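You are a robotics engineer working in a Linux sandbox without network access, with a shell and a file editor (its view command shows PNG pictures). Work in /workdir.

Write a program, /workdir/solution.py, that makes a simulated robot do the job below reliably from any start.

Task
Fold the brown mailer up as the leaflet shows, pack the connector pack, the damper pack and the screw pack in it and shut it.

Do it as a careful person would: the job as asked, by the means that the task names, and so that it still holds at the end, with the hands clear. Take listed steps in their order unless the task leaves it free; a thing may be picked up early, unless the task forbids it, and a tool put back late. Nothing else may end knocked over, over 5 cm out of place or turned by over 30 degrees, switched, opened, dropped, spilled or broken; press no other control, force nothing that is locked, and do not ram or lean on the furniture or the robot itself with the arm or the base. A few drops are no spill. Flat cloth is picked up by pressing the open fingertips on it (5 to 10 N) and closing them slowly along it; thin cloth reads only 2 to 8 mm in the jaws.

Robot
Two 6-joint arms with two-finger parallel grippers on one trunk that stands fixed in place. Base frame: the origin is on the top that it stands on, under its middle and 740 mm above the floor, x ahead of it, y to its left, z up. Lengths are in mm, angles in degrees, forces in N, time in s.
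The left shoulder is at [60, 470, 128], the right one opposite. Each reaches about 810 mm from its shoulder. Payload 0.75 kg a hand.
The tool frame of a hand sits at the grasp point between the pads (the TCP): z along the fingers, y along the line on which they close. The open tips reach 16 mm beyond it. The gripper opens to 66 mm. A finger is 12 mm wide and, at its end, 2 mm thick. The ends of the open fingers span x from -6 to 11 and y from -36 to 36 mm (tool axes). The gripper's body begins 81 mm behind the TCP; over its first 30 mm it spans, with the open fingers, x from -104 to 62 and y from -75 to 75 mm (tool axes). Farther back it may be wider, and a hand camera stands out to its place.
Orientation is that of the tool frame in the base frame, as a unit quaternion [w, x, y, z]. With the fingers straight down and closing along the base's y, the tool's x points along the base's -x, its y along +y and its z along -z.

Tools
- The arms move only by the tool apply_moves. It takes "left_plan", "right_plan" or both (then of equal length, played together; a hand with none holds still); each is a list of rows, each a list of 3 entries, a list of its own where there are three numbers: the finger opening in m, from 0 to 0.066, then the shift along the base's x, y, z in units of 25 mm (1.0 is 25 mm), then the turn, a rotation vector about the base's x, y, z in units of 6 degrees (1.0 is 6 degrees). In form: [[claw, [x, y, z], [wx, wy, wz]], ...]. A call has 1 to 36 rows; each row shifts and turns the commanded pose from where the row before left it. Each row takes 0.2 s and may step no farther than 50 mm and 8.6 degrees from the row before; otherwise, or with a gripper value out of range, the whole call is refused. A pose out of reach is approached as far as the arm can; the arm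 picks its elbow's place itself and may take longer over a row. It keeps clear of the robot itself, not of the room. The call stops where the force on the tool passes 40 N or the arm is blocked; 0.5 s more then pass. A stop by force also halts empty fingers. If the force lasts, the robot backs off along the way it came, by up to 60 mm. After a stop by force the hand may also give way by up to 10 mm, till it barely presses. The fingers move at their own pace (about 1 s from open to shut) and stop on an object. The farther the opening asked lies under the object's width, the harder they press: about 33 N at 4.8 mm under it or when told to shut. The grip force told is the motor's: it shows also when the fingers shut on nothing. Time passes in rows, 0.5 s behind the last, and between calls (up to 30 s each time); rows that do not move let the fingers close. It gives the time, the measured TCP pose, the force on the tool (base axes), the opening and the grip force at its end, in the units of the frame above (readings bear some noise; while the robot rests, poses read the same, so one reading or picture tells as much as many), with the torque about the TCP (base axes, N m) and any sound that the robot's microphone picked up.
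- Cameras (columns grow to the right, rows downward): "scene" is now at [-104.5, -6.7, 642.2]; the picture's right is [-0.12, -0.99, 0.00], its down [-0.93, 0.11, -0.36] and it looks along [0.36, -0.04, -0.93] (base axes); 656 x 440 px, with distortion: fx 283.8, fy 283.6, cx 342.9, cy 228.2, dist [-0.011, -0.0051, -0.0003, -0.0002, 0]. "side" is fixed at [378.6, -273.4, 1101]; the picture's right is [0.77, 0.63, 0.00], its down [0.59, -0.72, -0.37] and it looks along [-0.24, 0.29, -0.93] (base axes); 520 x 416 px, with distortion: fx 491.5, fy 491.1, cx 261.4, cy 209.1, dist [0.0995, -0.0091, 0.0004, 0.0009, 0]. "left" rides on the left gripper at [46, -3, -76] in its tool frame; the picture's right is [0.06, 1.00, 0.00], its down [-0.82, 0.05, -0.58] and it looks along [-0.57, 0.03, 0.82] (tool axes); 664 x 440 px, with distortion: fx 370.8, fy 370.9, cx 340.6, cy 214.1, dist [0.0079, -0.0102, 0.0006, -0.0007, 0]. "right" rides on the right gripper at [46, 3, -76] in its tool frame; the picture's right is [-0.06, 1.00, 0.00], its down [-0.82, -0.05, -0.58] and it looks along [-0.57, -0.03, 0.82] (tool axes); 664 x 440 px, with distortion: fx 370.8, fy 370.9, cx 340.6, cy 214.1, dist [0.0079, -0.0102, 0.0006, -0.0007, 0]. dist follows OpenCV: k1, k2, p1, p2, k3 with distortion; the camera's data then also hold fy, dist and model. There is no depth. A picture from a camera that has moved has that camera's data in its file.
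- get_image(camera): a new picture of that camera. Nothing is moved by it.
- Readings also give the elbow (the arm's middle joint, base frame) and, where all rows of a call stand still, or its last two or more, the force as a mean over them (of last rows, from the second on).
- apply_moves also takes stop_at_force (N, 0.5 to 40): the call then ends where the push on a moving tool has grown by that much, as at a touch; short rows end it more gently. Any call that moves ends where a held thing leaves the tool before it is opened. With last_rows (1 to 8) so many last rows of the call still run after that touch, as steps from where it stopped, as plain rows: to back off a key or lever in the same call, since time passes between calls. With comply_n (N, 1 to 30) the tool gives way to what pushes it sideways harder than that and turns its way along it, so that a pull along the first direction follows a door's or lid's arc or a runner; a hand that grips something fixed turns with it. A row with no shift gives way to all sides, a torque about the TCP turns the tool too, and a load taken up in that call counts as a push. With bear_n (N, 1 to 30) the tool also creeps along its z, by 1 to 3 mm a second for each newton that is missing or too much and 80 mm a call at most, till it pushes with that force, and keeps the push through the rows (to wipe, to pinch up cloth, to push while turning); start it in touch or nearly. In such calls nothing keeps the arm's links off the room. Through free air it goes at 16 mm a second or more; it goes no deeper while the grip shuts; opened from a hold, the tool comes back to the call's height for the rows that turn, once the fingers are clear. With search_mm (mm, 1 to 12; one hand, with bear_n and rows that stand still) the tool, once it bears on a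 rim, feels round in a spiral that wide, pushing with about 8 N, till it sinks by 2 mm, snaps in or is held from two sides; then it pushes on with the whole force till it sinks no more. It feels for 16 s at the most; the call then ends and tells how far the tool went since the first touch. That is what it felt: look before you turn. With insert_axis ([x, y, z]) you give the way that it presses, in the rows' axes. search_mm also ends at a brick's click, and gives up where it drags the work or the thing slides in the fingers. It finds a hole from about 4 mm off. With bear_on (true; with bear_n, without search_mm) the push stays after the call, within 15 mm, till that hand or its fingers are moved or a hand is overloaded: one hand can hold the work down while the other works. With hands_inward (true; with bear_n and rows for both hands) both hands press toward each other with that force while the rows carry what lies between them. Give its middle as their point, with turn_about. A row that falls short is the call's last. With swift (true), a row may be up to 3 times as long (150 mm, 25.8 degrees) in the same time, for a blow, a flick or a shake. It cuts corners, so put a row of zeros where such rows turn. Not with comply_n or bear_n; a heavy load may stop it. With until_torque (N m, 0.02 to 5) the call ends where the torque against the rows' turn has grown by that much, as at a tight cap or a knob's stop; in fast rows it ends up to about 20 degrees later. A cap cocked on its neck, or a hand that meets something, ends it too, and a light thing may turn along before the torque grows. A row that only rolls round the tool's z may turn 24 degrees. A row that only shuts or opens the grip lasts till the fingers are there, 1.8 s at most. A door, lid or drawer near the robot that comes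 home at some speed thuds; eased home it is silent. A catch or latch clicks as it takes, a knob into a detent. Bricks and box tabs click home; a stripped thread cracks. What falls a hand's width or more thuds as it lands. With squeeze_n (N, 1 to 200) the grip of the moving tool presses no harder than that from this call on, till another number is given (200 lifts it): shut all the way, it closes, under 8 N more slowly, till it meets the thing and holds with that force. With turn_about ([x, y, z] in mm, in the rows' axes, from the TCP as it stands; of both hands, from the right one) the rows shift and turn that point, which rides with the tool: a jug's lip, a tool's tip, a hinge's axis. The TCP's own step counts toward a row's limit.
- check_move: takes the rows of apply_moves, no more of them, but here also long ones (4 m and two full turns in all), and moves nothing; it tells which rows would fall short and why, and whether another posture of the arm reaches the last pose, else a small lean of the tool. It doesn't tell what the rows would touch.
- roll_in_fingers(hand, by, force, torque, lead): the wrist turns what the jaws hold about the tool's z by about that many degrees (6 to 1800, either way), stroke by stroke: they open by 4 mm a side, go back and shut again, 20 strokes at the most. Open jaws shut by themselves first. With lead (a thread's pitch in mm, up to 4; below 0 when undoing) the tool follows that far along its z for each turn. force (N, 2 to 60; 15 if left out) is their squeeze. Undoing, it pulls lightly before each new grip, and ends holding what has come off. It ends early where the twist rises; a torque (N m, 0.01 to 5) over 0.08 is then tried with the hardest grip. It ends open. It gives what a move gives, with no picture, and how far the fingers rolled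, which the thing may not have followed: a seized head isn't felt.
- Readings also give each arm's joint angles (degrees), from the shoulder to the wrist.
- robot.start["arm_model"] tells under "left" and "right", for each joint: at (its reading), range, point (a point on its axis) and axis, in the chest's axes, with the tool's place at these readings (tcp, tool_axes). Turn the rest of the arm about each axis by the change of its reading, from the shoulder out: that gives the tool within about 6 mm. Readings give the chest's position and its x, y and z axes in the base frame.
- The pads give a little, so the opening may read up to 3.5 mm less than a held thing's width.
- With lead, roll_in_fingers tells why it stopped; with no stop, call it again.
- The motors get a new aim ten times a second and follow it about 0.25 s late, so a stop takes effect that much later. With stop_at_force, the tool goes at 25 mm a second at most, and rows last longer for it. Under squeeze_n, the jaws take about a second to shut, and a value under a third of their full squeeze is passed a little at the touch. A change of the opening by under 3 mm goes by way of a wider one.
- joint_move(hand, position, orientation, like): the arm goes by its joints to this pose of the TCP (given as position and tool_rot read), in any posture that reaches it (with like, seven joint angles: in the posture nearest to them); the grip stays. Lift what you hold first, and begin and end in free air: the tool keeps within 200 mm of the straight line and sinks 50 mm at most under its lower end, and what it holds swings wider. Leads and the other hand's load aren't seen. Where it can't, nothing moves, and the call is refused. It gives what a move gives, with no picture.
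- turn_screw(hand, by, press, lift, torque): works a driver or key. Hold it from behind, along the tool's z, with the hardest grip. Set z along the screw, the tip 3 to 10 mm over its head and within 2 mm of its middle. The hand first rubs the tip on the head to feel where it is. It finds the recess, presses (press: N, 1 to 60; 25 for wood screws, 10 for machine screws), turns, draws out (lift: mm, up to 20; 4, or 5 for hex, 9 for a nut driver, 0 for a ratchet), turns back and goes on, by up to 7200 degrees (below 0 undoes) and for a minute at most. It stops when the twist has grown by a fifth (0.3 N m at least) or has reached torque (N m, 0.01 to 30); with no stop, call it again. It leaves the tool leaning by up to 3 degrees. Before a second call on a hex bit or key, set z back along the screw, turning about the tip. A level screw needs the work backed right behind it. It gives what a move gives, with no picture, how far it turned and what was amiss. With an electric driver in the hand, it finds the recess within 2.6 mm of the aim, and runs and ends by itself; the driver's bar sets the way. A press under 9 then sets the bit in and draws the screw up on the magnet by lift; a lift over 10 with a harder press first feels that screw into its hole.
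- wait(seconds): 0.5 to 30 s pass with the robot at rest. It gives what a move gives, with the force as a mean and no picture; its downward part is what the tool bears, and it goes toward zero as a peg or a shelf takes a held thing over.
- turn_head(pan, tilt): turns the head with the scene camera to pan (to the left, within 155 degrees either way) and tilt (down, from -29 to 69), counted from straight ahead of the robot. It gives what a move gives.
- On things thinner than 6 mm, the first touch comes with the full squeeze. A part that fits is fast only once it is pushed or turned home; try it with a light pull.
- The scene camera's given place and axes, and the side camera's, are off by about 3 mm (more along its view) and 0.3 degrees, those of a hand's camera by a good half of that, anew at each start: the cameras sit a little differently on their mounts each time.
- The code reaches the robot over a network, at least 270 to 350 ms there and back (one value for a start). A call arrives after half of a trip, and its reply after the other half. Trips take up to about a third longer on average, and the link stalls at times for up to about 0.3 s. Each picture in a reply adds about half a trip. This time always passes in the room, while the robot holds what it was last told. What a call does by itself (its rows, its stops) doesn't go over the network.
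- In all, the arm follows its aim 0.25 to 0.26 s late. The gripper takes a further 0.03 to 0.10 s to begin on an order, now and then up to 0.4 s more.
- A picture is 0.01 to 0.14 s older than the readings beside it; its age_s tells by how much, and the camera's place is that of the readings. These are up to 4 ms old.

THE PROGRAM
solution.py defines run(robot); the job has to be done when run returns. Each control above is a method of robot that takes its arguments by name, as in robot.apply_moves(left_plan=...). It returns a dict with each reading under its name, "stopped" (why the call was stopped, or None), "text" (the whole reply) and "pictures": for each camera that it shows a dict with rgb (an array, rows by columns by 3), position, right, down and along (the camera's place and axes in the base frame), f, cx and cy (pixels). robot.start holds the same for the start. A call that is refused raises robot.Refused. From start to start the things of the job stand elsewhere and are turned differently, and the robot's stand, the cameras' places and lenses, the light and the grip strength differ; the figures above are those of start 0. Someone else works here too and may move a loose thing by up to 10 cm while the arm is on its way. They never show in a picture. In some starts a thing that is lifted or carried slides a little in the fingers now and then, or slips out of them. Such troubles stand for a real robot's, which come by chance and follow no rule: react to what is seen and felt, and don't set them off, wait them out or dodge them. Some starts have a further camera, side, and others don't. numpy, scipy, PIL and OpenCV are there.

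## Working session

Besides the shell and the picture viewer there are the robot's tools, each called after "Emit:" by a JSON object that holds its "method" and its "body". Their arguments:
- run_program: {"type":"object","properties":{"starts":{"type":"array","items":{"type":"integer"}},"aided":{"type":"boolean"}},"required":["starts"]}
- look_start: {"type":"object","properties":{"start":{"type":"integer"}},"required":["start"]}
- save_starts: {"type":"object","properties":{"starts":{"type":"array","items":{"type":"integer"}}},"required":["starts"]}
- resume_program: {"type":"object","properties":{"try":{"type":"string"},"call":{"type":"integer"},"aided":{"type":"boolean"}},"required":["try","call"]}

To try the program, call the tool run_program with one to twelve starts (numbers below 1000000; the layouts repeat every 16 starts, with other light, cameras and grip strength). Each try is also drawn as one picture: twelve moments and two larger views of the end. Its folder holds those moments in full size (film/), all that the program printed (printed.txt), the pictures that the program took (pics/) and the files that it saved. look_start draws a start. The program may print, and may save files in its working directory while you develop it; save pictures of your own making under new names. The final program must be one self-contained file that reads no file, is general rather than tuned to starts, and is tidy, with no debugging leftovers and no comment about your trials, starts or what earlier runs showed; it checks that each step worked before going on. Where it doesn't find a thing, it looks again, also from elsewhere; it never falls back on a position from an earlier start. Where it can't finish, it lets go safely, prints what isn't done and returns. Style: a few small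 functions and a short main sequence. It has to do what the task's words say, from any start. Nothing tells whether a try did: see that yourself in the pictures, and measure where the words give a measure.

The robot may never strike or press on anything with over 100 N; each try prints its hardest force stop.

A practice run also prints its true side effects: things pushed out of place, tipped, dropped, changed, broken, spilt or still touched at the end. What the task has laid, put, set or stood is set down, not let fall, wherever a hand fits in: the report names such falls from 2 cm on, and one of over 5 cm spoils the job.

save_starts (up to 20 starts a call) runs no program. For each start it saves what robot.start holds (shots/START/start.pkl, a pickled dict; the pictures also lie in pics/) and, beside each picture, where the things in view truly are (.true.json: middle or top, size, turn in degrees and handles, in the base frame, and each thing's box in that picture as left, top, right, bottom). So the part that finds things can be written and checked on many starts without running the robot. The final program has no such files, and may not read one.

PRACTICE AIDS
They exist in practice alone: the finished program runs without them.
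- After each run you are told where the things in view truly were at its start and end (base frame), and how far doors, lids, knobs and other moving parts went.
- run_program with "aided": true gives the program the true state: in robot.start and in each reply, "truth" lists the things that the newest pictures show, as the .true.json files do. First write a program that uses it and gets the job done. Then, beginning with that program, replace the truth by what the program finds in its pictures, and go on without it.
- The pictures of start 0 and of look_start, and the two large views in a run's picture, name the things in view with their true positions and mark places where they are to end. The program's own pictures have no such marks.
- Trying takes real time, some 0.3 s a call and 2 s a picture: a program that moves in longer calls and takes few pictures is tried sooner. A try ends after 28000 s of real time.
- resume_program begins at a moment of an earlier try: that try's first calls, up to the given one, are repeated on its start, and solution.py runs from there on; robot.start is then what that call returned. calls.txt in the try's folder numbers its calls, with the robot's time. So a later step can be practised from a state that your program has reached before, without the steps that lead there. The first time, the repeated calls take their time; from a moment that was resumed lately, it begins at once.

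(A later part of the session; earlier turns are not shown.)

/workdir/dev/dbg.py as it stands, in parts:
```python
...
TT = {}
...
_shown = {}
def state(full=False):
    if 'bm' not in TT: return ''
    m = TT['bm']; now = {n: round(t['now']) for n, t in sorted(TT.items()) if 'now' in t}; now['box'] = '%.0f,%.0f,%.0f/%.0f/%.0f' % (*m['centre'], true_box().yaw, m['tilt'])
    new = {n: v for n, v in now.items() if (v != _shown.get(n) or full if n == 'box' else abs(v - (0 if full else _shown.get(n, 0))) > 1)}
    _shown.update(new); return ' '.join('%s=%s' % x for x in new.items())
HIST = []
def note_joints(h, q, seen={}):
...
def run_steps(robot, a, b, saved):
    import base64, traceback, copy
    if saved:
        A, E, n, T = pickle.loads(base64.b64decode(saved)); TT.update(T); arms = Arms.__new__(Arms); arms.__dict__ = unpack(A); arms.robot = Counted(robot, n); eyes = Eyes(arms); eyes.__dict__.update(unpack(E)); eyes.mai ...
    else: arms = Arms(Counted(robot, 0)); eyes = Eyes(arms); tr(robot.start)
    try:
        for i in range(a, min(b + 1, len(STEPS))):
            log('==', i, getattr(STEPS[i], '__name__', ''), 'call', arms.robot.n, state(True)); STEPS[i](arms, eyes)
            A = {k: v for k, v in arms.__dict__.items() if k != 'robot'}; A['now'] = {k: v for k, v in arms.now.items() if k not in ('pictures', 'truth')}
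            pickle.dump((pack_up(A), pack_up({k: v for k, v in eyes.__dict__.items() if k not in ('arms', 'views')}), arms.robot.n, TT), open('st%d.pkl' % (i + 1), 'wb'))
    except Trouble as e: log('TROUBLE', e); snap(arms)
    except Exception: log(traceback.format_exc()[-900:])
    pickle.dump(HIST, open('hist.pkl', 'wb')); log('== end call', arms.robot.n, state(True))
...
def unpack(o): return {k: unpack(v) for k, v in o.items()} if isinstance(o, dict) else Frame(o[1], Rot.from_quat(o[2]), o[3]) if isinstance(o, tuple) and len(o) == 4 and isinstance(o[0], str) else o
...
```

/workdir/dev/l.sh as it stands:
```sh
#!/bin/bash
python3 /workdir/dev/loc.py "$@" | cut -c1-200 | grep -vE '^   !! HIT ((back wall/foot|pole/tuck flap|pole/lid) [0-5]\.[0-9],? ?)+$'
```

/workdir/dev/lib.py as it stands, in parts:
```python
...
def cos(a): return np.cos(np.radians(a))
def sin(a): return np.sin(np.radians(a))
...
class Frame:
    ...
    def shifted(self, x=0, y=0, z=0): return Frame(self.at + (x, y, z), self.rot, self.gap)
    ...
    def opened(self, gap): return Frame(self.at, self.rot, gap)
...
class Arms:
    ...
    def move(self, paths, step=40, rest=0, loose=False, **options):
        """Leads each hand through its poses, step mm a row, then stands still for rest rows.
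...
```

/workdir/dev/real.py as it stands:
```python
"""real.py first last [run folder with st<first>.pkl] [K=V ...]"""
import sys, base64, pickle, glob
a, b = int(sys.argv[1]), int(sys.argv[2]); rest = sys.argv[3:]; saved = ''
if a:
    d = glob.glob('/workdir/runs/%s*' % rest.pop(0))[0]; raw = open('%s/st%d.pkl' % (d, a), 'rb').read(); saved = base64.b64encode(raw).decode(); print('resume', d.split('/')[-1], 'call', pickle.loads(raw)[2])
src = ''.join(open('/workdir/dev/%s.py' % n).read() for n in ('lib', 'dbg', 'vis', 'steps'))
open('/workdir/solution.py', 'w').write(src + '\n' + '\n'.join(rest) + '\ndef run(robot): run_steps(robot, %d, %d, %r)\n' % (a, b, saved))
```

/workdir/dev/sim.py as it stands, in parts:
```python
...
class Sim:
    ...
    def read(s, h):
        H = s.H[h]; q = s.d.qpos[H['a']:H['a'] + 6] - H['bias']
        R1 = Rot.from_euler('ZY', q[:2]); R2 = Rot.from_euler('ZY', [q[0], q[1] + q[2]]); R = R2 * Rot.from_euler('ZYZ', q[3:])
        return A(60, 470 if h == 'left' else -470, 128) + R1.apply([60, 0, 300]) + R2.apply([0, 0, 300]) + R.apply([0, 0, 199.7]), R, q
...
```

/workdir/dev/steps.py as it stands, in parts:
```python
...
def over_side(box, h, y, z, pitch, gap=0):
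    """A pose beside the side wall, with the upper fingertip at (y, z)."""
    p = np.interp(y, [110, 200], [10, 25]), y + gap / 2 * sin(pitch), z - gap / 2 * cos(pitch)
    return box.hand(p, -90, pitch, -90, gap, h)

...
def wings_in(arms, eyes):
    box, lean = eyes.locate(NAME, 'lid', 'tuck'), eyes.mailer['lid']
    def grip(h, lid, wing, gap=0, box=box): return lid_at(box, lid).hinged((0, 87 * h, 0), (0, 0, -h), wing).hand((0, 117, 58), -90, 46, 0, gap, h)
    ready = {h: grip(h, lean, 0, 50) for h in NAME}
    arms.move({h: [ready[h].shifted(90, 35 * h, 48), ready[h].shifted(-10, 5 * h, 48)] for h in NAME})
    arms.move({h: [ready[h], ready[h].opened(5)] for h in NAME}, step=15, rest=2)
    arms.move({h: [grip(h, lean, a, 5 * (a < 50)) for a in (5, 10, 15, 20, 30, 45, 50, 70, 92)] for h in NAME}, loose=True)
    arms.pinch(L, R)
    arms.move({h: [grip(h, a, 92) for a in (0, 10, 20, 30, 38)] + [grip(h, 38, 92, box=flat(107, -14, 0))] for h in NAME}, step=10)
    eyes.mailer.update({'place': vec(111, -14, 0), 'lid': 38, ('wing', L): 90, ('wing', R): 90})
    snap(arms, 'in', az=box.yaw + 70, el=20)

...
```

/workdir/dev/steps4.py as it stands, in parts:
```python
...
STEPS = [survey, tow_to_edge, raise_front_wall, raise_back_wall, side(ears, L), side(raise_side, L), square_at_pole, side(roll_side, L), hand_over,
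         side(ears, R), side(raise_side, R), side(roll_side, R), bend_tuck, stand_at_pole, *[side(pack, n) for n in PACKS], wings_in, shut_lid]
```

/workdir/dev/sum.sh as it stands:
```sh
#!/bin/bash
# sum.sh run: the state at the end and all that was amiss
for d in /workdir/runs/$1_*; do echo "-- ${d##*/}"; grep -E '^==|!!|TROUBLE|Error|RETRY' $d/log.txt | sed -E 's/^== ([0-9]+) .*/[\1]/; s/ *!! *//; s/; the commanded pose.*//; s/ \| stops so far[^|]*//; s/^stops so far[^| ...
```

View /workdir/m0.png

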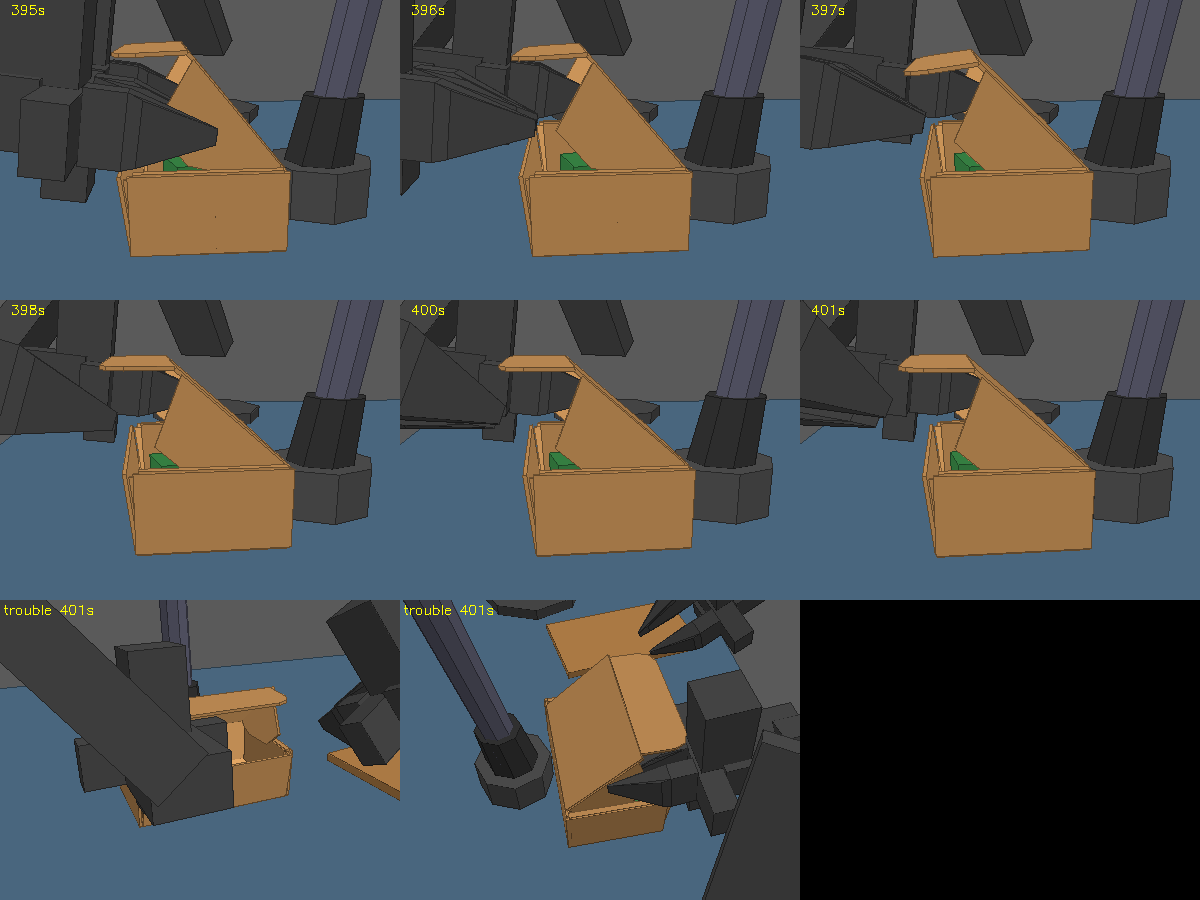

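```bash
cd /workdir/dev && sed -i 's/box=flat(107, -14, 0)/box=flat(111, -14, 0)/' steps.py && ./l.sh 18 19 | tail -n 16 | cut -c1-150| sed 's/Lbe=90.*Rwt=..//'; python3 real.py 0 19 "SNAP=None" "CHEAT=True"
```

```text
415 l(23 18 128) e(3 0 3) r1 F(2 0 4) g47 | lid=52 tf=62 box=114,-10,1/2/0
416 l(35 18 114) e(15 0 4) r2 F(4 -1 5) g36 | lid=62 tf=81 box=110,-10,1/3/0
417 l(37 18 107) e(13 0 5) r2 F(4 2 5) g36 | bw=90 lid=67 tf=84
   !! HIT connector pack/left lid wing 8.8
419 l(40 18 106) e(12 0 13) r2 F(4 2 12) g36 | 
   !! HIT base/connector pack 7.4, connector pack/left lid wing 11.8
420 l(45 17 98) e(15 -1 15) r3 F(4 0 12) g36 | fw=87 tf=88
   !! HIT base/connector pack 6.7, connector pack/left lid wing 10.2
422 l(49 16 96) e(4 -2 10) r1 F(3 0 10) g46 | fw=83 tf=61
   !! HIT base/connector pack 17.6, connector pack/left lid wing 27.8
423 l(53 16 94) e(-2 -2 21) r2 F(1 4 26) g55 | 
   !! HIT base/connector pack 31.0, connector pack/left lid wing 46.9
425 l(56 16 92) e(-3 -2 35) r3 F(1 8 39) g61 | 
   !! HIT base/connector pack 31.0, connector pack/left lid wing 47.1
429 l(204 260 170) e(0 0 0) r0 F(3 -3 1) g66 | 
== end  bw=90 fw=83 lid=67 tf=60 box=110,-10,1/3/0
```

Emit:
{"method": "run_program", "body": {"starts": [1,2,10,14,15], "aided": true}}

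```text
start 1: the program ran to its end; ended at 246 s after 114 calls; force stops 0; side effects: spares box front is still touched; spares box back is still touched; picture: runs/038_start1/film.png
truly, at the start (base frame, mm): brown mailer middle [180.0, -43.0, 2.0], turned 66.0 degrees; connector pack middle [141.0, 334.0, 28.0], turned 86.0 degrees; brown mailer inside top [177.0, -41.0, 3.0], turned 66.0 degrees; damper pack middle [220.0, 330.0, 23.0], turned 91.0 degrees; screw pack middle [62.0, 338.0, 22.0], turned 81.0 degrees; parts board middle [138.0, 334.0, 6.0], turned 87.0 degrees; brown mailer right inner wall middle [262.0, 139.0, 2.0], turned to 0.0 degrees (shut 90.0, open 0.0); brown mailer right wall top middle [248.0, 107.0, 2.0], turned to 0.0 degrees (shut 90.0, open 0.0); brown mailer left front ear middle [212.0, -190.0, 2.0], turned to -0.0 degrees (shut 90.0, open 0.0); brown mailer right outer wall middle [233.0, 76.0, 2.0], turned to -0.0 degrees (shut 90.0, open 0.0); brown mailer right back ear middle [149.0, 104.0, 2.0], turned to 0.0 degrees (shut 90.0, open 0.0); brown mailer right lid wing middle [61.0, 132.0, 2.0], turned to 0.0 degrees (shut 90.0, open 0.0); brown mailer left inner wall middle [98.0, -225.0, 2.0], turned to 0.0 degrees (shut 90.0, open 0.0); brown mailer right front ear middle [311.0, 31.0, 2.0], turned to -0.0 degrees (shut 90.0, open 0.0); brown mailer left wall top middle [113.0, -193.0, 2.0], turned to 0.0 degrees (shut 90.0, open 0.0)
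truly, at the end (base frame, mm): brown mailer middle [85.0, -76.0, 2.0], turned 49.0 degrees; connector pack middle [141.0, 334.0, 28.0], turned 86.0 degrees; brown mailer inside top [82.0, -74.0, 3.0], turned 49.0 degrees; damper pack middle [220.0, 330.0, 23.0], turned 91.0 degrees; screw pack middle [62.0, 338.0, 22.0], turned 81.0 degrees; brown mailer left front ear middle [51.0, -207.0, 32.0], turned to -1.1 degrees (shut 90.0, open 0.0); brown mailer front wall middle [130.0, -115.0, 33.0], turned to 88.7 degrees (shut 90.0, open 0.0); brown mailer left outer wall middle [-1.0, -175.0, 2.0], turned to 0.4 degrees (shut 90.0, open 0.0); brown mailer left wall top middle [-23.0, -201.0, 2.0], turned to -0.0 degrees (shut 90.0, open 0.0); brown mailer left back ear middle [-42.0, -127.0, 32.0], turned to -1.0 degrees (shut 90.0, open 0.0); brown mailer back wall middle [38.0, -36.0, 33.0], turned to 85.4 degrees (shut 90.0, open 0.0); brown mailer left inner wall middle [-46.0, -227.0, 2.0], turned to -0.0 degrees (shut 90.0, open 0.0); brown mailer right front ear middle [172.0, -26.0, 32.0], turned to 89.6 degrees (shut 90.0, open 0.0); brown mailer right inner wall middle [144.0, -7.0, 36.0], turned to 108.8 degrees (shut 90.0, open 0.0); brown mailer left lid wing middle [-49.0, -106.0, 120.0], turned to 0.7 degrees (shut 90.0, open 0.0); brown mailer right wall top middle [147.0, -4.0, 66.0], turned to 69.5 degrees (shut 90.0, open 0.0)
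truly, parts that move: brown mailer right inner wall turns from 90 (shut) to 0 (open) degrees: 0 at the start, 0 to 110.5 on the way, 108.8 at the end; brown mailer right wall top turns from 90 (shut) to 0 (open) degrees: 0 at the start, 0 to 98 on the way, 69.5 at the end; brown mailer left front ear turns from 90 (shut) to 0 (open) degrees: -0 at the start, -1.2 to 0.2 on the way, -1.1 at the end; brown mailer right outer wall turns from 90 (shut) to 0 (open) degrees: -0 at the start, -0.8 to 90.4 on the way, 90.4 at the end; brown mailer right back ear turns from 90 (shut) to 0 (open) degrees: 0 at the start, -3.1 to 129.6 on the way, 90.1 at the end; brown mailer right lid wing turns from 90 (shut) to 0 (open) degrees: 0 at the start, 0 to 0.3 on the way, 0.2 at the end; brown mailer left inner wall turns from 90 (shut) to 0 (open) degrees: 0 at the start, 0 to 0 on the way, -0 at the end; brown mailer right front ear turns from 90 (shut) to 0 (open) degrees: -0 at the start, -1.1 to 162.9 on the way, 89.6 at the end

start 2: the program ran to its end; ended at 534 s after 271 calls; force stops 0; side effects: none; picture: runs/038_start2/film.png
truly, at the start (base frame, mm): brown mailer middle [168.0, -78.0, 2.0], turned 118.0 degrees; connector pack middle [116.0, 256.0, 28.0], turned 106.0 degrees; brown mailer inside top [164.0, -80.0, 3.0], turned 118.0 degrees; damper pack middle [191.0, 279.0, 23.0], turned 111.0 degrees; screw pack middle [40.0, 232.0, 22.0], turned 101.0 degrees; brown mailer left inner wall middle [262.0, -254.0, 2.0], turned to 0.0 degrees (shut 90.0, open 0.0); brown mailer left wall top middle [245.0, -224.0, 2.0], turned to 0.0 degrees (shut 90.0, open 0.0); brown mailer left outer wall middle [229.0, -193.0, 2.0], turned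 to -0.0 degrees (shut 90.0, open 0.0); brown mailer left front ear middle [304.0, -143.0, 2.0], turned to -0.0 degrees (shut 90.0, open 0.0); brown mailer left back ear middle [146.0, -227.0, 2.0], turned to 0.0 degrees (shut 90.0, open 0.0); parts board middle [113.0, 255.0, 6.0], turned 107.0 degrees; brown mailer left lid wing middle [61.0, -260.0, 2.0], turned to 0.0 degrees (shut 90.0, open 0.0)
truly, at the end (base frame, mm): brown mailer middle [115.0, -13.0, 2.0], turned 90.0 degrees; connector pack middle [111.0, -61.0, 19.0], turned -180.0 degrees; brown mailer inside top [111.0, -13.0, 3.0], turned 90.0 degrees; damper pack middle [109.0, -17.0, 14.0], turned 178.0 degrees; screw pack middle [108.0, 38.0, 13.0], turned 179.0 degrees; parts board middle [113.0, 255.0, 6.0], turned 107.0 degrees; brown mailer left front ear middle [149.0, -108.0, 33.0], turned to 89.5 degrees (shut 90.0, open 0.0); brown mailer left wall top middle [115.0, -109.0, 64.0], turned to 91.2 degrees (shut 90.0, open 0.0); brown mailer right front ear middle [149.0, 82.0, 33.0], turned to 89.5 degrees (shut 90.0, open 0.0); brown mailer left outer wall middle [115.0, -112.0, 33.0], turned to 89.5 degrees (shut 90.0, open 0.0); brown mailer right wall top middle [114.0, 82.0, 64.0], turned to 91.4 degrees (shut 90.0, open 0.0); brown mailer right lid wing middle [118.0, 74.0, 67.0], turned to 88.4 degrees (shut 90.0, open 0.0); brown mailer left inner wall middle [115.0, -105.0, 33.0], turned to 88.2 degrees (shut 90.0, open 0.0); brown mailer tuck flap middle [186.0, -13.0, 101.0], turned to 45.9 degrees (shut 90.0, open 0.0); brown mailer right outer wall middle [114.0, 85.0, 33.0], turned to 89.5 degrees (shut 90.0, open 0.0); brown mailer right inner wall middle [115.0, 78.0, 33.0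], turned to 88.0 degrees (shut 90.0, open 0.0)
truly, parts that move: brown mailer left inner wall turns from 90 (shut) to 0 (open) degrees: 0 at the start, 0 to 109.4 on the way, 88.2 at the end; brown mailer left wall top turns from 90 (shut) to 0 (open) degrees: 0 at the start, 0 to 95 on the way, 91.2 at the end; brown mailer left outer wall turns from 90 (shut) to 0 (open) degrees: -0 at the start, -0 to 90.4 on the way, 89.5 at the end; brown mailer left front ear turns from 90 (shut) to 0 (open) degrees: -0 at the start, -1.2 to 161.1 on the way, 89.5 at the end; brown mailer left back ear turns from 90 (shut) to 0 (open) degrees: 0 at the start, -3.1 to 160.9 on the way, 89.5 at the end; brown mailer left lid wing turns from 90 (shut) to 0 (open) degrees: 0 at the start, 0 to 89.8 on the way, 89.8 at the end; brown mailer right front ear turns from 90 (shut) to 0 (open) degrees: -0 at the start, -0.9 to 163.2 on the way, 89.5 at the end; brown mailer front wall turns from 90 (shut) to 0 (open) degrees: 0 at the start, 0 to 99.3 on the way, 87 at the end

start 10: the program ran to its end; ended at 546 s after 277 calls; force stops 0; side effects: none; picture: runs/038_start10/film.png
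truly, at the start (base frame, mm): brown mailer middle [165.0, -93.0, 2.0], turned 55.0 degrees; connector pack middle [158.0, 262.0, 28.0], turned 86.0 degrees; brown mailer inside top [162.0, -91.0, 3.0], turned 55.0 degrees; damper pack middle [236.0, 257.0, 23.0], turned 91.0 degrees; screw pack middle [79.0, 267.0, 22.0], turned 81.0 degrees; parts board middle [155.0, 262.0, 6.0], turned 87.0 degrees; brown mailer left front ear middle [169.0, -244.0, 2.0], turned to -0.0 degrees (shut 90.0, open 0.0); brown mailer front wall middle [239.0, -145.0, 2.0], turned to 0.0 degrees (shut 90.0, open 0.0); brown mailer right inner wall middle [279.0, 70.0, 2.0], turned to 0.0 degrees (shut 90.0, open 0.0)
truly, at the end (base frame, mm): brown mailer middle [113.0, -13.0, 2.0], turned 89.0 degrees; connector pack middle [111.0, -61.0, 19.0], turned 176.0 degrees; brown mailer inside top [109.0, -13.0, 3.0], turned 89.0 degrees; damper pack middle [111.0, -8.0, 14.0], turned 177.0 degrees; screw pack middle [115.0, 41.0, 13.0], turned 178.0 degrees; parts board middle [155.0, 262.0, 6.0], turned 87.0 degrees; brown mailer left front ear middle [146.0, -109.0, 33.0], turned to 89.5 degrees (shut 90.0, open 0.0); brown mailer left wall top middle [112.0, -108.0, 64.0], turned to 92.4 degrees (shut 90.0, open 0.0); brown mailer left lid wing middle [117.0, -101.0, 66.0], turned to 88.4 degrees (shut 90.0, open 0.0); brown mailer right front ear middle [148.0, 82.0, 33.0], turned to 89.5 degrees (shut 90.0, open 0.0); brown mailer right wall top middle [114.0, 82.0, 65.0], turned to 90.7 degrees (shut 90.0, open 0.0); brown mailer right lid wing middle [119.0, 74.0, 66.0], turned to 88.4 degrees (shut 90.0, open 0.0); brown mailer left outer wall middle [112.0, -112.0, 33.0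], turned to 89.6 degrees (shut 90.0, open 0.0); brown mailer tuck flap middle [186.0, -14.0, 100.0], turned to 46.7 degrees (shut 90.0, open 0.0); brown mailer left inner wall middle [112.0, -104.0, 33.0], turned to 86.9 degrees (shut 90.0, open 0.0); brown mailer right outer wall middle [114.0, 85.0, 33.0], turned to 89.6 degrees (shut 90.0, open 0.0)
truly, parts that move: brown mailer left front ear turns from 90 (shut) to 0 (open) degrees: -0 at the start, -1.1 to 169.2 on the way, 89.5 at the end; brown mailer front wall turns from 90 (shut) to 0 (open) degrees: 0 at the start, 0 to 97.7 on the way, 87.4 at the end; brown mailer right inner wall turns from 90 (shut) to 0 (open) degrees: 0 at the start, 0 to 107.2 on the way, 88.7 at the end; brown mailer right front ear turns from 90 (shut) to 0 (open) degrees: -0 at the start, -0.8 to 165.6 on the way, 89.5 at the end; brown mailer left outer wall turns from 90 (shut) to 0 (open) degrees: -0 at the start, -0 to 90.4 on the way, 89.6 at the end; brown mailer right wall top turns from 90 (shut) to 0 (open) degrees: 0 at the start, 0 to 99.5 on the way, 90.7 at the end; brown mailer left wall top turns from 90 (shut) to 0 (open) degrees: 0 at the start, 0 to 99.3 on the way, 92.4 at the end; brown mailer right back ear turns from 90 (shut) to 0 (open) degrees: 0 at the start, -0.3 to 143 on the way, 89.5 at the end

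start 14: the program ran to its end; ended at 235 s after 121 calls; force stops 0; side effects: spares box front is still touched; spares box back is still touched; spares box right front ear is still touched; picture: runs/038_start14/film.png
truly, at the start (base frame, mm): brown mailer middle [169.0, -53.0, 2.0], turned 109.0 degrees; connector pack middle [124.0, 289.0, 28.0], turned 119.0 degrees; brown mailer inside top [165.0, -54.0, 3.0], turned 109.0 degrees; damper pack middle [192.0, 328.0, 23.0], turned 124.0 degrees; screw pack middle [55.0, 249.0, 22.0], turned 114.0 degrees; brown mailer front wall middle [254.0, -23.0, 2.0], turned to 0.0 degrees (shut 90.0, open 0.0); brown mailer right front ear middle [212.0, 91.0, 2.0], turned to -0.0 degrees (shut 90.0, open 0.0); brown mailer left front ear middle [293.0, -138.0, 2.0], turned to -0.0 degrees (shut 90.0, open 0.0); brown mailer right outer wall middle [125.0, 69.0, 2.0], turned to -0.0 degrees (shut 90.0, open 0.0); brown mailer right wall top middle [114.0, 102.0, 2.0], turned to 0.0 degrees (shut 90.0, open 0.0); brown mailer left outer wall middle [212.0, -176.0, 2.0], turned to -0.0 degrees (shut 90.0, open 0.0); brown mailer right inner wall middle [102.0, 135.0, 2.0], turned to 0.0 degrees (shut 90.0, open 0.0); brown mailer back wall middle [83.0, -83.0, 2.0], turned to -0.0 degrees (shut 90.0, open 0.0); brown mailer left wall top middle [223.0, -209.0, 2.0], turned to 0.0 degrees (shut 90.0, open 0.0); brown mailer right back ear middle [44.0, 31.0, 2.0], turned to 0.0 degrees (shut 90.0, open 0.0); brown mailer left inner wall middle [235.0, -241.0, 2.0], turned to 0.0 degrees (shut 90.0, open 0.0)
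truly, at the end (base frame, mm): brown mailer middle [85.0, -72.0, 2.0], turned 48.0 degrees; connector pack middle [124.0, 289.0, 28.0], turned 119.0 degrees; brown mailer inside top [82.0, -69.0, 3.0], turned 48.0 degrees; damper pack middle [192.0, 328.0, 23.0], turned 124.0 degrees; screw pack middle [55.0, 249.0, 22.0], turned 114.0 degrees; brown mailer right front ear middle [184.0, -16.0, 33.0], turned to 61.4 degrees (shut 90.0, open 0.0); brown mailer right outer wall middle [171.0, 25.0, 7.0], turned to 10.3 degrees (shut 90.0, open 0.0); brown mailer right back ear middle [128.0, 29.0, 32.0], turned to 70.0 degrees (shut 90.0, open 0.0); brown mailer left front ear middle [49.0, -203.0, 32.0], turned to -0.8 degrees (shut 90.0, open 0.0); brown mailer front wall middle [130.0, -112.0, 33.0], turned to 87.3 degrees (shut 90.0, open 0.0); brown mailer right wall top middle [193.0, 51.0, 14.0], turned to 0.9 degrees (shut 90.0, open 0.0); brown mailer left outer wall middle [-2.0, -169.0, 2.0], turned to 0.4 degrees (shut 90.0, open 0.0); brown mailer right inner wall middle [216.0, 76.0, 21.0], turned to 1.0 degrees (shut 90.0, open 0.0); brown mailer back wall middle [40.0, -32.0, 33.0], turned to 89.0 degrees (shut 90.0, open 0.0); brown mailer right lid wing middle [103.0, 60.0, 121.0], turned to 0.6 degrees (shut 90.0, open 0.0); brown mailer left wall top middle [-25.0, -195.0, 2.0], turned to -0.0 degrees (shut 90.0, open 0.0)
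truly, parts that move: brown mailer front wall turns from 90 (shut) to 0 (open) degrees: 0 at the start, 0 to 99.3 on the way, 87.3 at the end; brown mailer right front ear turns from 90 (shut) to 0 (open) degrees: -0 at the start, -0.8 to 163.3 on the way, 61.4 at the end; brown mailer left front ear turns from 90 (shut) to 0 (open) degrees: -0 at the start, -0.9 to -0 on the way, -0.8 at the end; brown mailer right outer wall turns from 90 (shut) to 0 (open) degrees: -0 at the start, -0.6 to 89.2 on the way, 10.3 at the end; brown mailer right wall top turns from 90 (shut) to 0 (open) degrees: 0 at the start, 0 to 6.6 on the way, 0.9 at the end; brown mailer left outer wall turns from 90 (shut) to 0 (open) degrees: -0 at the start, -0 to 1 on the way, 0.4 at the end; brown mailer right inner wall turns from 90 (shut) to 0 (open) degrees: 0 at the start, 0 to 5.7 on the way, 1 at the end; brown mailer back wall turns from 90 (shut) to 0 (open) degrees: -0 at the start, -0 to 137 on the way, 89 at the end

start 15: the program ran to its end; ended at 243 s after 124 calls; force stops 0; side effects: spares box front is still touched; spares box back is still touched; spares box right front ear is still touched; picture: runs/038_start15/film.png
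truly, at the start (base frame, mm): brown mailer middle [198.0, -43.0, 2.0], turned 118.0 degrees; connector pack middle [207.0, 286.0, 28.0], turned 98.0 degrees; brown mailer inside top [195.0, -45.0, 3.0], turned 118.0 degrees; damper pack middle [285.0, 298.0, 23.0], turned 103.0 degrees; screw pack middle [129.0, 273.0, 22.0], turned 93.0 degrees; brown mailer left inner wall middle [291.0, -220.0, 2.0], turned to 0.0 degrees (shut 90.0, open 0.0); brown mailer left wall top middle [275.0, -189.0, 2.0], turned to 0.0 degrees (shut 90.0, open 0.0); parts board middle [204.0, 285.0, 6.0], turned 99.0 degrees; brown mailer left outer wall middle [259.0, -158.0, 2.0], turned to -0.0 degrees (shut 90.0, open 0.0); brown mailer left back ear middle [176.0, -192.0, 2.0], turned to 0.0 degrees (shut 90.0, open 0.0); brown mailer left front ear middle [334.0, -109.0, 2.0], turned to -0.0 degrees (shut 90.0, open 0.0); brown mailer left lid wing middle [90.0, -225.0, 2.0], turned to 0.0 degrees (shut 90.0, open 0.0)
truly, at the end (base frame, mm): brown mailer middle [81.0, -74.0, 2.0], turned 49.0 degrees; connector pack middle [207.0, 286.0, 28.0], turned 98.0 degrees; brown mailer inside top [78.0, -72.0, 3.0], turned 49.0 degrees; damper pack middle [285.0, 298.0, 23.0], turned 103.0 degrees; screw pack middle [129.0, 273.0, 22.0], turned 93.0 degrees; brown mailer right front ear middle [180.0, -17.0, 33.0], turned to 59.4 degrees (shut 90.0, open 0.0); brown mailer right outer wall middle [166.0, 24.0, 3.0], turned to 2.8 degrees (shut 90.0, open 0.0); brown mailer right back ear middle [125.0, 40.0, 32.0], turned to 39.1 degrees (shut 90.0, open 0.0); brown mailer left front ear middle [47.0, -206.0, 32.0], turned to -0.8 degrees (shut 90.0, open 0.0); brown mailer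 front wall middle [126.0, -114.0, 33.0], turned to 87.6 degrees (shut 90.0, open 0.0); brown mailer right wall top middle [189.0, 50.0, 5.0], turned to 1.0 degrees (shut 90.0, open 0.0); brown mailer left outer wall middle [-4.0, -173.0, 2.0], turned to 0.5 degrees (shut 90.0, open 0.0); brown mailer right inner wall middle [211.0, 76.0, 8.0], turned to 1.1 degrees (shut 90.0, open 0.0); brown mailer back wall middle [36.0, -36.0, 33.0], turned to 90.5 degrees (shut 90.0, open 0.0); brown mailer right lid wing middle [104.0, 51.0, 123.0], turned to 0.3 degrees (shut 90.0, open 0.0); brown mailer left wall top middle [-27.0, -199.0, 2.0], turned to -0.0 degrees (shut 90.0, open 0.0)
truly, parts that move: brown mailer left inner wall turns from 90 (shut) to 0 (open) degrees: 0 at the start, 0 to 0 on the way, -0 at the end; brown mailer left wall top turns from 90 (shut) to 0 (open) degrees: 0 at the start, 0 to 0 on the way, -0 at the end; brown mailer left outer wall turns from 90 (shut) to 0 (open) degrees: -0 at the start, -0.1 to 1.1 on the way, 0.5 at the end; brown mailer left back ear turns from 90 (shut) to 0 (open) degrees: 0 at the start, 0 to 1.3 on the way, 0.8 at the end; brown mailer left front ear turns from 90 (shut) to 0 (open) degrees: -0 at the start, -0.9 to -0 on the way, -0.8 at the end; brown mailer left lid wing turns from 90 (shut) to 0 (open) degrees: 0 at the start, 0 to 1.1 on the way, 0.8 at the end; brown mailer right front ear turns from 90 (shut) to 0 (open) degrees: -0 at the start, -0.9 to 163.3 on the way, 59.4 at the end; brown mailer right inner wall turns from 90 (shut) to 0 (open) degrees: 0 at the start, 0 to 7.2 on the way, 1.1 at the end
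```

```bash
/workdir/dev/sum.sh 038
```

```text
-- 038_start1
[0] [1] [2] [3] [4] [5] [6] cheat Low [7] TROUBLE the tabs did not click home == end call 114 Lbe=90 Lfe=90 Liw=109 Low=90 Lwt=70 bw=85 fw=89 lid=-13 box=85,-76,2/-41/0 
-- 038_start10
[0] [1] [2] [3] [4] [5] [6] [7] heard: click, click [8] [9] [10] [11] heard: click, click [12] [13] [14] [15] [16] [17] [18] joints {1: array([-85.9, -27.5, 135. ,  13.1,  30.2,  -5.3])} [19] == end call 277 Lbe=90 Lfe=90 Liw=89 Llw=88 Low=90 Lwt=91 Rbe=90 Rfe=90 Riw=87 Rlw=88 Row=90 Rwt=92 bw=90 fw=87 lid=85 tf=47 box=113,-13,2/-1/0 
-- 038_start14
[0] [1] [2] [3] [4] [5] [6] cheat Low [7] TROUBLE the hand found nothing to press on == end call 121 Lbe=70 Lfe=61 Low=10 bw=89 fw=87 lid=-13 box=85,-72,2/-42/0 
-- 038_start15
[0] [1] [2] [3] [4] joints {-1: array([ 52. ,  -7.6, 144. , -35.6,  12.8,  94.8])} [5] [6] [7] TROUBLE the hand found nothing to press on == end call 124 Lbe=39 Lfe=59 Low=3 bw=90 fw=88 lid=-7 box=81,-74,2/-41/0 
-- 038_start2
[0] [1] [2] [3] [4] [5] [6] cheat Low [7] heard: click, click [8] [9] [10] [11] heard: click, click [12] [13] [14] [15] [16] [17] [18] joints {1: array([-82.9, -28.2, 137.9,  20.3,  23.7,   1.2])} [19] cheat lid == end call 271 Lbe=90 Lfe=90 Liw=88 Llw=88 Low=90 Lwt=91 Rbe=90 Rfe=90 Riw=88 Rlw=90 Row=90 Rwt=91 bw=86 fw=87 lid=87 tf=46 box=115,-13,2/0/0 
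```

```bash
cd /workdir/runs; for s in 14 15 1; do echo "-- $s"; awk '/== 6/,/== 8/' 038_start$s/log.txt | head -16 | tail -n +2 | cut -c1-130; done; for s in 2 10; do echo "-- $s"; awk '/== 19/,0' 038_start$s/log.txt | head -14| cut -c1-130 | sed 's/Lbe=90.*Rwt=..//'; done
```

```text
-- 14
195 l(-110 301 169) e(2 1 -1) r0 F(1 0 1) g66 | Lbe=66 Lfe=84 Liw=1 Low=42 box=280,-60,2/-24/0
196 r(64 -58 28) e(0 3 0) r0 F(0 -1 -1) g2 | 
201 r(63 -58 27) e(12 7 -1) r2 F(11 -3 10) g2 | Lbe=73 bw=88 fw=90 lid=-13 box=84,-74,2/-43/0
202 r(65 -57 27) e(0 2 0) r1 F(-1 0 4) g2 | fw=88 box=84,-74,2/-42/0
203 r(65 -57 27) e(0 2 3) r1 F(5 -13 28) g2 | box=84,-73,2/-42/0
  see 9 [ 89.4 -75.3 -42. ] err [ 5.4 -2.3  0. ] bw 87(87) lid -13(-13) Low 20(42) q 0.94 0.86
   !! cheat Low
207 l(30 230 51) e(-1 0 1) r0 F(1 0 1) g0 | Low=18 Lwt=1
210 l(16 104 102) e(1 0 -4) r0 F(0 0 -2) g0 | 
== 7 roll_sideleft call 104 Lbe=73 Lfe=84 Low=18 bw=88 fw=88 lid=-13 box=84,-73,2/-42/0
214 l(16 83 50) e(1 0 0) r0 F(-3 1 0) g55 | 
216 l(16 85 17) e(1 1 1) r0 F(-3 2 0) g41 | box=85,-73,2/-42/0
217 l(16 90 11) e(1 2 -1) r1 F(1 -1 0) g32 | 
218 l(15 97 4) e(0 0 -4) r1 F(4 -4 0) g13 | 
221 l(16 97 4) e(0 0 -4) r1 F(2 -3 -1) g2 | Lfe=87 box=84,-72,2/-42/0
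-- 15
201 l(-151 282 169) e(1 -1 -1) r0 F(2 0 0) g66 | Lfe=84 Low=38 bw=43
202 r(62 -57 30) e(-1 2 -1) r0 F(0 2 -2) g2 | box=330,-62,2/-24/0
207 r(59 -56 30) e(8 6 0) r2 F(7 0 5) g2 | bw=88 box=81,-77,2/-43/0
208 r(60 -56 30) e(0 1 0) r1 F(0 0 2) g2 | box=81,-77,2/-42/0
210 r(60 -56 30) e(-1 2 4) r1 F(4 -6 22) g2 | box=81,-76,2/-42/0
  see 9 [ 82.3 -72.  -40.7] err [1.3 4.  1.3] bw 85(89) lid -6(-7) Low 45(38) q 0.81 0.00
214 l(19 232 51) e(0 0 1) r0 F(0 0 1) g0 | Lbe=39 Liw=1 Low=4 Lwt=1 box=81,-75,2/-42/0
217 l(8 105 105) e(0 0 -1) r1 F(0 1 -1) g0 | box=81,-75,2/-41/0
== 7 roll_sideleft call 107 Lbe=39 Lfe=84 Low=4 bw=89 fw=88 lid=-7 box=81,-75,2/-41/0
220 l(9 85 51) e(1 1 2) r0 F(-3 2 0) g56 | 
223 l(11 87 18) e(2 1 2) r0 F(-2 3 0) g40 | 
225 l(9 92 10) e(0 2 -2) r0 F(0 -1 0) g32 | 
226 l(8 101 3) e(-1 1 -4) r1 F(4 -3 -1) g13 | 
228 l(6 99 4) e(-2 0 -4) r1 F(2 -3 0) g2 | Lfe=86
231 l(6 96 77) e(1 1 -4) r1 F(5 -3 0) g0 | Lfe=84 box=81,-74,2/-41/0
-- 1
203 l(-110 297 171) e(1 0 1) r0 F(3 0 1) g66 | Lbe=67 Lfe=85 Liw=1 Low=42
204 r(58 -67 33) e(-1 -1 0) r0 F(1 1 -1) g2 | box=278,-57,2/-24/0
210 r(59 -63 33) e(9 4 0) r2 F(8 -1 7) g2 | Lbe=77 bw=86 fw=90 lid=-13 box=83,-76,2/-42/0
211 r(59 -62 33) e(2 0 0) r1 F(-2 2 -1) g2 | Lbe=75 bw=84 box=84,-78,2/-41/0
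212 r(59 -62 32) e(1 0 5) r1 F(4 -7 19) g2 | 
  see 9 [ 81.6 -78.3 -41. ] err [-2.4 -1.3 -0. ] bw 88(84) lid -18(-13) Low 31(41) q 0.91 0.86
   !! cheat Low
216 l(23 226 52) e(-1 0 2) r0 F(0 0 1) g0 | Low=30 Lwt=1 box=84,-77,2/-41/0
220 l(11 102 104) e(1 2 -2) r0 F(1 1 -1) g0 | Lbe=89 Lfe=89 Low=85 Lwt=3
== 7 roll_sideleft call 103 Lbe=89 Lfe=89 Liw=2 Low=85 Lwt=3 bw=84 fw=89 lid=-13 box=84,-77,2/-41/0
223 l(12 78 54) e(3 -1 4) r1 F(-2 1 2) g55 | Liw=12 Low=89 Lwt=74
226 l(9 77 20) e(0 -3 4) r1 F(-3 2 2) g41 | Liw=50 Lwt=97 bw=86
227 l(9 81 14) e(0 -3 2) r1 F(2 -3 2) g30 | Liw=61
228 l(9 89 13) e(0 -5 6) r1 F(4 -4 5) g14 | Liw=103 Lwt=71
235 l(10 91 13) e(0 -2 6) r1 F(1 -1 4) g8 | Liw=110 box=84,-76,2/-41/0
-- 2
== 19 shut_lid call 251  bw=85 fw=87 lid=-13 tf
493 l(-10 85 90) e(-1 0 -1) r0 F(1 -1 -1) g18 | Llw=87 box=122,-13,2/1/0
501 l(182 271 169) e(-1 1 -1) r0 F(3 -1 1) g66 | lid=42
  see 20 [121.6 -14.1   0.1] err [-0.4 -1.1 -0.9] lid 30(42) tf 49(56) q 0.97 0.67
   !! cheat lid
505 l(2 15 210) e(1 1 0) r0 F(0 4 -2) g58 | 
507 l(17 13 145) e(-4 -2 2) r1 F(-2 -3 7) g58 | box=122,-14,2/1/0
509 r(-13 -86 94) e(-1 0 2) r1 F(2 0 -1) g18 | 
516 r(174 -250 170) e(0 -1 0) r0 F(1 2 0) g66 | 
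517 l(21 13 129) e(1 -1 4) r1 F(1 0 4) g47 | lid=49 tf=80 box=124,-13,2/0/0
519 l(26 14 115) e(5 0 4) r1 F(2 0 3) g34 | lid=58 tf=97 box=119,-13,2/0/0
520 l(33 13 107) e(2 0 4) r1 F(-1 3 2) g37 | lid=63 tf=92 box=113,-13,2/0/0
521 l(37 13 100) e(2 -1 6) r1 F(-1 6 3) g37 | lid=67
522 l(39 13 100) e(1 -1 17) r2 F(-1 6 15) g37 | 
-- 10
== 19 shut_lid call 257  bw=88 fw=88 lid=-15 tf
504 l(-3 83 90) e(-1 1 -2) r1 F(0 -2 -2) g18 | Llw=87 box=118,-10,3/3/1
512 l(170 278 169) e(-1 2 -1) r0 F(1 0 0) g66 | Rlw=93 bw=90 lid=38 box=124,-13,2/-1/0
  see 21 [128.3 -11.5  -2.1] err [ 4.3  1.5 -1.1] lid 34(38) tf 49(55) q 0.96 0.71
516 l(7 18 211) e(0 1 1) r0 F(0 3 -2) g58 | 
519 l(23 15 145) e(-3 -1 2) r1 F(-1 -2 5) g58 | tf=60
521 r(-12 -87 92) e(-1 0 0) r0 F(0 0 -1) g18 | Rlw=87
528 r(180 -245 170) e(0 -1 0) r0 F(2 1 0) g66 | 
530 l(26 16 129) e(2 0 4) r1 F(0 3 2) g47 | lid=43 tf=85 box=127,-13,2/-2/0
532 l(28 17 116) e(2 -1 5) r1 F(0 3 3) g29 | lid=52 tf=113 box=120,-14,1/-2/0
533 l(39 17 106) e(2 -1 4) r1 F(-1 3 2) g36 | lid=58 tf=97 box=115,-14,2/-1/0
534 l(43 17 99) e(3 0 6) r1 F(-2 3 3) g36 | lid=62
536 l(45 16 99) e(2 -1 16) r1 F(-1 7 14) g37 | 
537 l(59 15 85) e(-4 0 -1) r1 F(0 -4 2) g46 | Llw=89 Rlw=89 lid=75 tf=60 box=111,-13,2/0/0
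```

```bash
cd /workdir/dev && python3 - <<'E'
s=open('dbg.py').read()
s=s.replace("""    _shown.update(new); return ' '.join('%s=%s' % x for x in new.items())
""","""    _shown.update(new); return ' '.join('%s=%s' % x for x in new.items()) + ('' if full else tabs())
def tabs(last={}):
    out = ''
    for c in 'LR':
        a = np.cumsum([TT.get(c + k, {}).get('now', 0) for k in ('ow', 'wt', 'iw')]); p = ' tab%s(%.1f %.1f)' % (c, 98.2 + cos(a) @ (63.2, 6.8, 63), 1.5 + sin(a) @ (63.2, 6.8, 63))
        if a[2] > 235 and last.get(c) != p: out += p; last[c] = p
    return out
""")
s=s.replace("arms.__dict__ = unpack(A);","arms.__dict__ = {'clicks': 0, **unpack(A)};")
open('dbg.py','w').write(s)
E
cat > e9.py <<'E'
def roll_test(arms, eyes, h=L):
    box, clicks = eyes.box, arms.clicks
    def roll(b):
        r, pitch = np.interp(b, [90, 150], [35, 57]), np.interp(b, [0, 90, 140], [35, 52, 90])
        y, z = 98.2 - 6.8 * sin(min(b, 90)) - (r - 3) * sin(b) + 2 * cos(b), 64.7 + 6.8 * cos(min(b, 90)) + r * cos(b) + 2 * sin(b)
        return over_side(box, h, y, z, pitch, 58 if b < 90 else (103 - y) / sin(pitch))
    for b in ((20, 45, 70, 90), (110, 130, 150), (160,), (170, 180)):
        arms.move({h: [roll(x) for x in b]}, step=8, loose=True)
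    for k in range(2): arms.move({h: arms.goal[h].opened(0)}, rest=3, loose=True, squeeze_n=6)
    for k in range(3): arms.move({h: arms.goal[h].shifted(z=-4)}, loose=True)
    for g in (11, 15, 26): arms.move({h: roll(180).opened(g)}, rest=2, loose=True, squeeze_n=200)
STEPS[7] = roll_test
E
python3 real.py 7 7 038_start1/ "SNAP=None" "$(cat e9.py)" 2>&1 | tail -1; sed -i "s|glob.glob('/workdir/runs/%s\*' % rest.pop(0))\[0\]|sorted(glob.glob('/workdir/runs/%s*' % rest.pop(0)))[0]|" real.py;  python3 real.py 7 7 038_start1 "SNAP=None" "$(cat e9.py)"; awk '/== 7/,0' ../runs/038_start1/log.txt | tail -n +7 | cut -c1-130; for s in 2 10; do for k in 7 11; do awk "/== $k /,/heard/" ../runs/038_start$s/log.txt | tail -n +4 | cut -c1-130; done; done
```

```text
NotADirectoryError: [Errno 20] Not a directory: '/workdir/runs/038_start1/see05.pkl/st7.pkl'
resume 038_start1 call 103
238 l(6 92 77) e(1 2 -4) r0 F(4 -2 0) g0 | Lwt=69
240 l(5 90 68) e(1 1 6) r0 F(-3 2 13) g0 | 
241 l(5 90 68) e(1 1 9) r1 F(-3 2 15) g0 | 
242 l(5 90 68) e(1 1 11) r1 F(-5 3 17) g0 | 
243 l(5 90 68) e(1 1 13) r1 F(-6 6 20) g0 | box=85,-76,2/-41/0
246 l(-58 393 171) e(0 -2 1) r0 F(3 0 1) g66 | 
TROUBLE the tabs did not click home
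== end call 114 Lbe=90 Lfe=90 Liw=109 Low=90 Lwt=70 bw=85 fw=89 lid=-13 box=85,-76,2/-41/0
210 l(7 83 12) e(0 -2 1) r1 F(2 -2 3) g32 | Liw=60 bw=86 box=86,-75,2/-41/0
212 l(7 88 13) e(0 -6 6) r1 F(-1 -1 8) g17 | Liw=96 Lwt=75
214 l(8 93 13) e(1 -1 5) r0 F(0 -1 6) g8 | Liw=109 Lwt=71
216 l(3 91 77) e(1 1 -4) r0 F(5 -4 1) g0 | Liw=102 Lwt=77
   !! heard: click, click
301 r(7 -83 13) e(-1 2 1) r1 F(-1 2 2) g32 | Riw=63
302 r(8 -88 12) e(0 6 5) r1 F(2 4 8) g18 | Riw=93 Rwt=77
309 r(9 -93 12) e(1 1 4) r1 F(1 2 6) g9 | Riw=109 Rwt=71
312 r(4 -93 78) e(0 -2 -3) r0 F(3 2 0) g0 | Riw=106 Rwt=74
   !! heard: click, click
216 l(10 86 15) e(0 -3 4) r1 F(-1 0 2) g32 | Liw=56
217 l(11 92 15) e(0 -7 7) r1 F(3 -4 7) g20 | Liw=87 Lwt=81
224 l(11 96 14) e(1 -1 6) r1 F(0 -1 5) g9 | Liw=107 Lwt=73 box=81,-77,2/-41/0
227 l(6 96 74) e(1 2 -7) r1 F(3 -2 0) g0 | Liw=103 Lwt=76
   !! heard: click, click
312 r(14 -85 12) e(1 1 0) r1 F(2 2 2) g30 | Riw=60 box=279,-63,2/25/0
313 r(14 -92 11) e(1 3 3) r1 F(0 2 9) g14 | Riw=104 Rwt=70
320 r(14 -95 11) e(1 0 3) r1 F(2 1 4) g8 | Riw=109
322 r(9 -93 79) e(1 -2 -2) r0 F(3 2 0) g0 | Riw=102 Rwt=78
   !! heard: click, click
```

Emit:
{"method": "resume_program", "body": {"try": "038_start1", "call": 103, "aided": true}}

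```text
start 1: the program ran to its end; ended at 241 s after 12 calls; force stops 0; side effects: spares box front is still touched; spares box back is still touched; picture: runs/039_start1/film.png
truly, at the start (base frame, mm): brown mailer middle [180.0, -43.0, 2.0], turned 66.0 degrees; connector pack middle [141.0, 334.0, 28.0], turned 86.0 degrees; brown mailer inside top [177.0, -41.0, 3.0], turned 66.0 degrees; damper pack middle [220.0, 330.0, 23.0], turned 91.0 degrees; screw pack middle [62.0, 338.0, 22.0], turned 81.0 degrees; parts board middle [138.0, 334.0, 6.0], turned 87.0 degrees; brown mailer right inner wall middle [262.0, 139.0, 2.0], turned to 0.0 degrees (shut 90.0, open 0.0); brown mailer right wall top middle [248.0, 107.0, 2.0], turned to 0.0 degrees (shut 90.0, open 0.0); brown mailer left front ear middle [212.0, -190.0, 2.0], turned to -0.0 degrees (shut 90.0, open 0.0); brown mailer right outer wall middle [233.0, 76.0, 2.0], turned to -0.0 degrees (shut 90.0, open 0.0); brown mailer right back ear middle [149.0, 104.0, 2.0], turned to 0.0 degrees (shut 90.0, open 0.0); brown mailer right lid wing middle [61.0, 132.0, 2.0], turned to 0.0 degrees (shut 90.0, open 0.0); brown mailer left inner wall middle [98.0, -225.0, 2.0], turned to 0.0 degrees (shut 90.0, open 0.0); brown mailer right front ear middle [311.0, 31.0, 2.0], turned to -0.0 degrees (shut 90.0, open 0.0); brown mailer left wall top middle [113.0, -193.0, 2.0], turned to 0.0 degrees (shut 90.0, open 0.0)
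truly, at the end (base frame, mm): brown mailer middle [84.0, -76.0, 2.0], turned 49.0 degrees; connector pack middle [141.0, 334.0, 28.0], turned 86.0 degrees; brown mailer inside top [81.0, -74.0, 3.0], turned 49.0 degrees; damper pack middle [220.0, 330.0, 23.0], turned 91.0 degrees; screw pack middle [62.0, 338.0, 22.0], turned 81.0 degrees; brown mailer right outer wall middle [148.0, -2.0, 34.0], turned to 89.7 degrees (shut 90.0, open 0.0); brown mailer right front ear middle [171.0, -26.0, 33.0], turned to 89.5 degrees (shut 90.0, open 0.0); brown mailer right inner wall middle [144.0, -7.0, 36.0], turned to 104.1 degrees (shut 90.0, open 0.0); brown mailer right wall top middle [146.0, -5.0, 66.0], turned to 75.1 degrees (shut 90.0, open 0.0); brown mailer right back ear middle [119.0, 18.0, 34.0], turned to 89.5 degrees (shut 90.0, open 0.0); brown mailer left front ear middle [51.0, -208.0, 32.0], turned to -1.1 degrees (shut 90.0, open 0.0); brown mailer front wall middle [130.0, -116.0, 33.0], turned to 88.5 degrees (shut 90.0, open 0.0); brown mailer left outer wall middle [-1.0, -175.0, 2.0], turned to 0.4 degrees (shut 90.0, open 0.0); brown mailer back wall middle [37.0, -37.0, 34.0], turned to 85.5 degrees (shut 90.0, open 0.0); brown mailer left wall top middle [-23.0, -202.0, 2.0], turned to -0.0 degrees (shut 90.0, open 0.0); brown mailer left back ear middle [-42.0, -128.0, 32.0], turned to -1.0 degrees (shut 90.0, open 0.0)
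truly, parts that move: brown mailer right inner wall turns from 90 (shut) to 0 (open) degrees: 0 at the start, 0 to 108.6 on the way, 104.1 at the end; brown mailer right wall top turns from 90 (shut) to 0 (open) degrees: 0 at the start, 0 to 98 on the way, 75.1 at the end; brown mailer left front ear turns from 90 (shut) to 0 (open) degrees: -0 at the start, -1.2 to 0.2 on the way, -1.1 at the end; brown mailer right outer wall turns from 90 (shut) to 0 (open) degrees: -0 at the start, -0.8 to 90.1 on the way, 89.7 at the end; brown mailer right back ear turns from 90 (shut) to 0 (open) degrees: 0 at the start, -3.1 to 129.6 on the way, 89.5 at the end; brown mailer right lid wing turns from 90 (shut) to 0 (open) degrees: 0 at the start, 0 to 0.3 on the way, 0.2 at the end; brown mailer left inner wall turns from 90 (shut) to 0 (open) degrees: 0 at the start, 0 to 0 on the way, -0 at the end; brown mailer right front ear turns from 90 (shut) to 0 (open) degrees: -0 at the start, -1.1 to 162.9 on the way, 89.5 at the end
```

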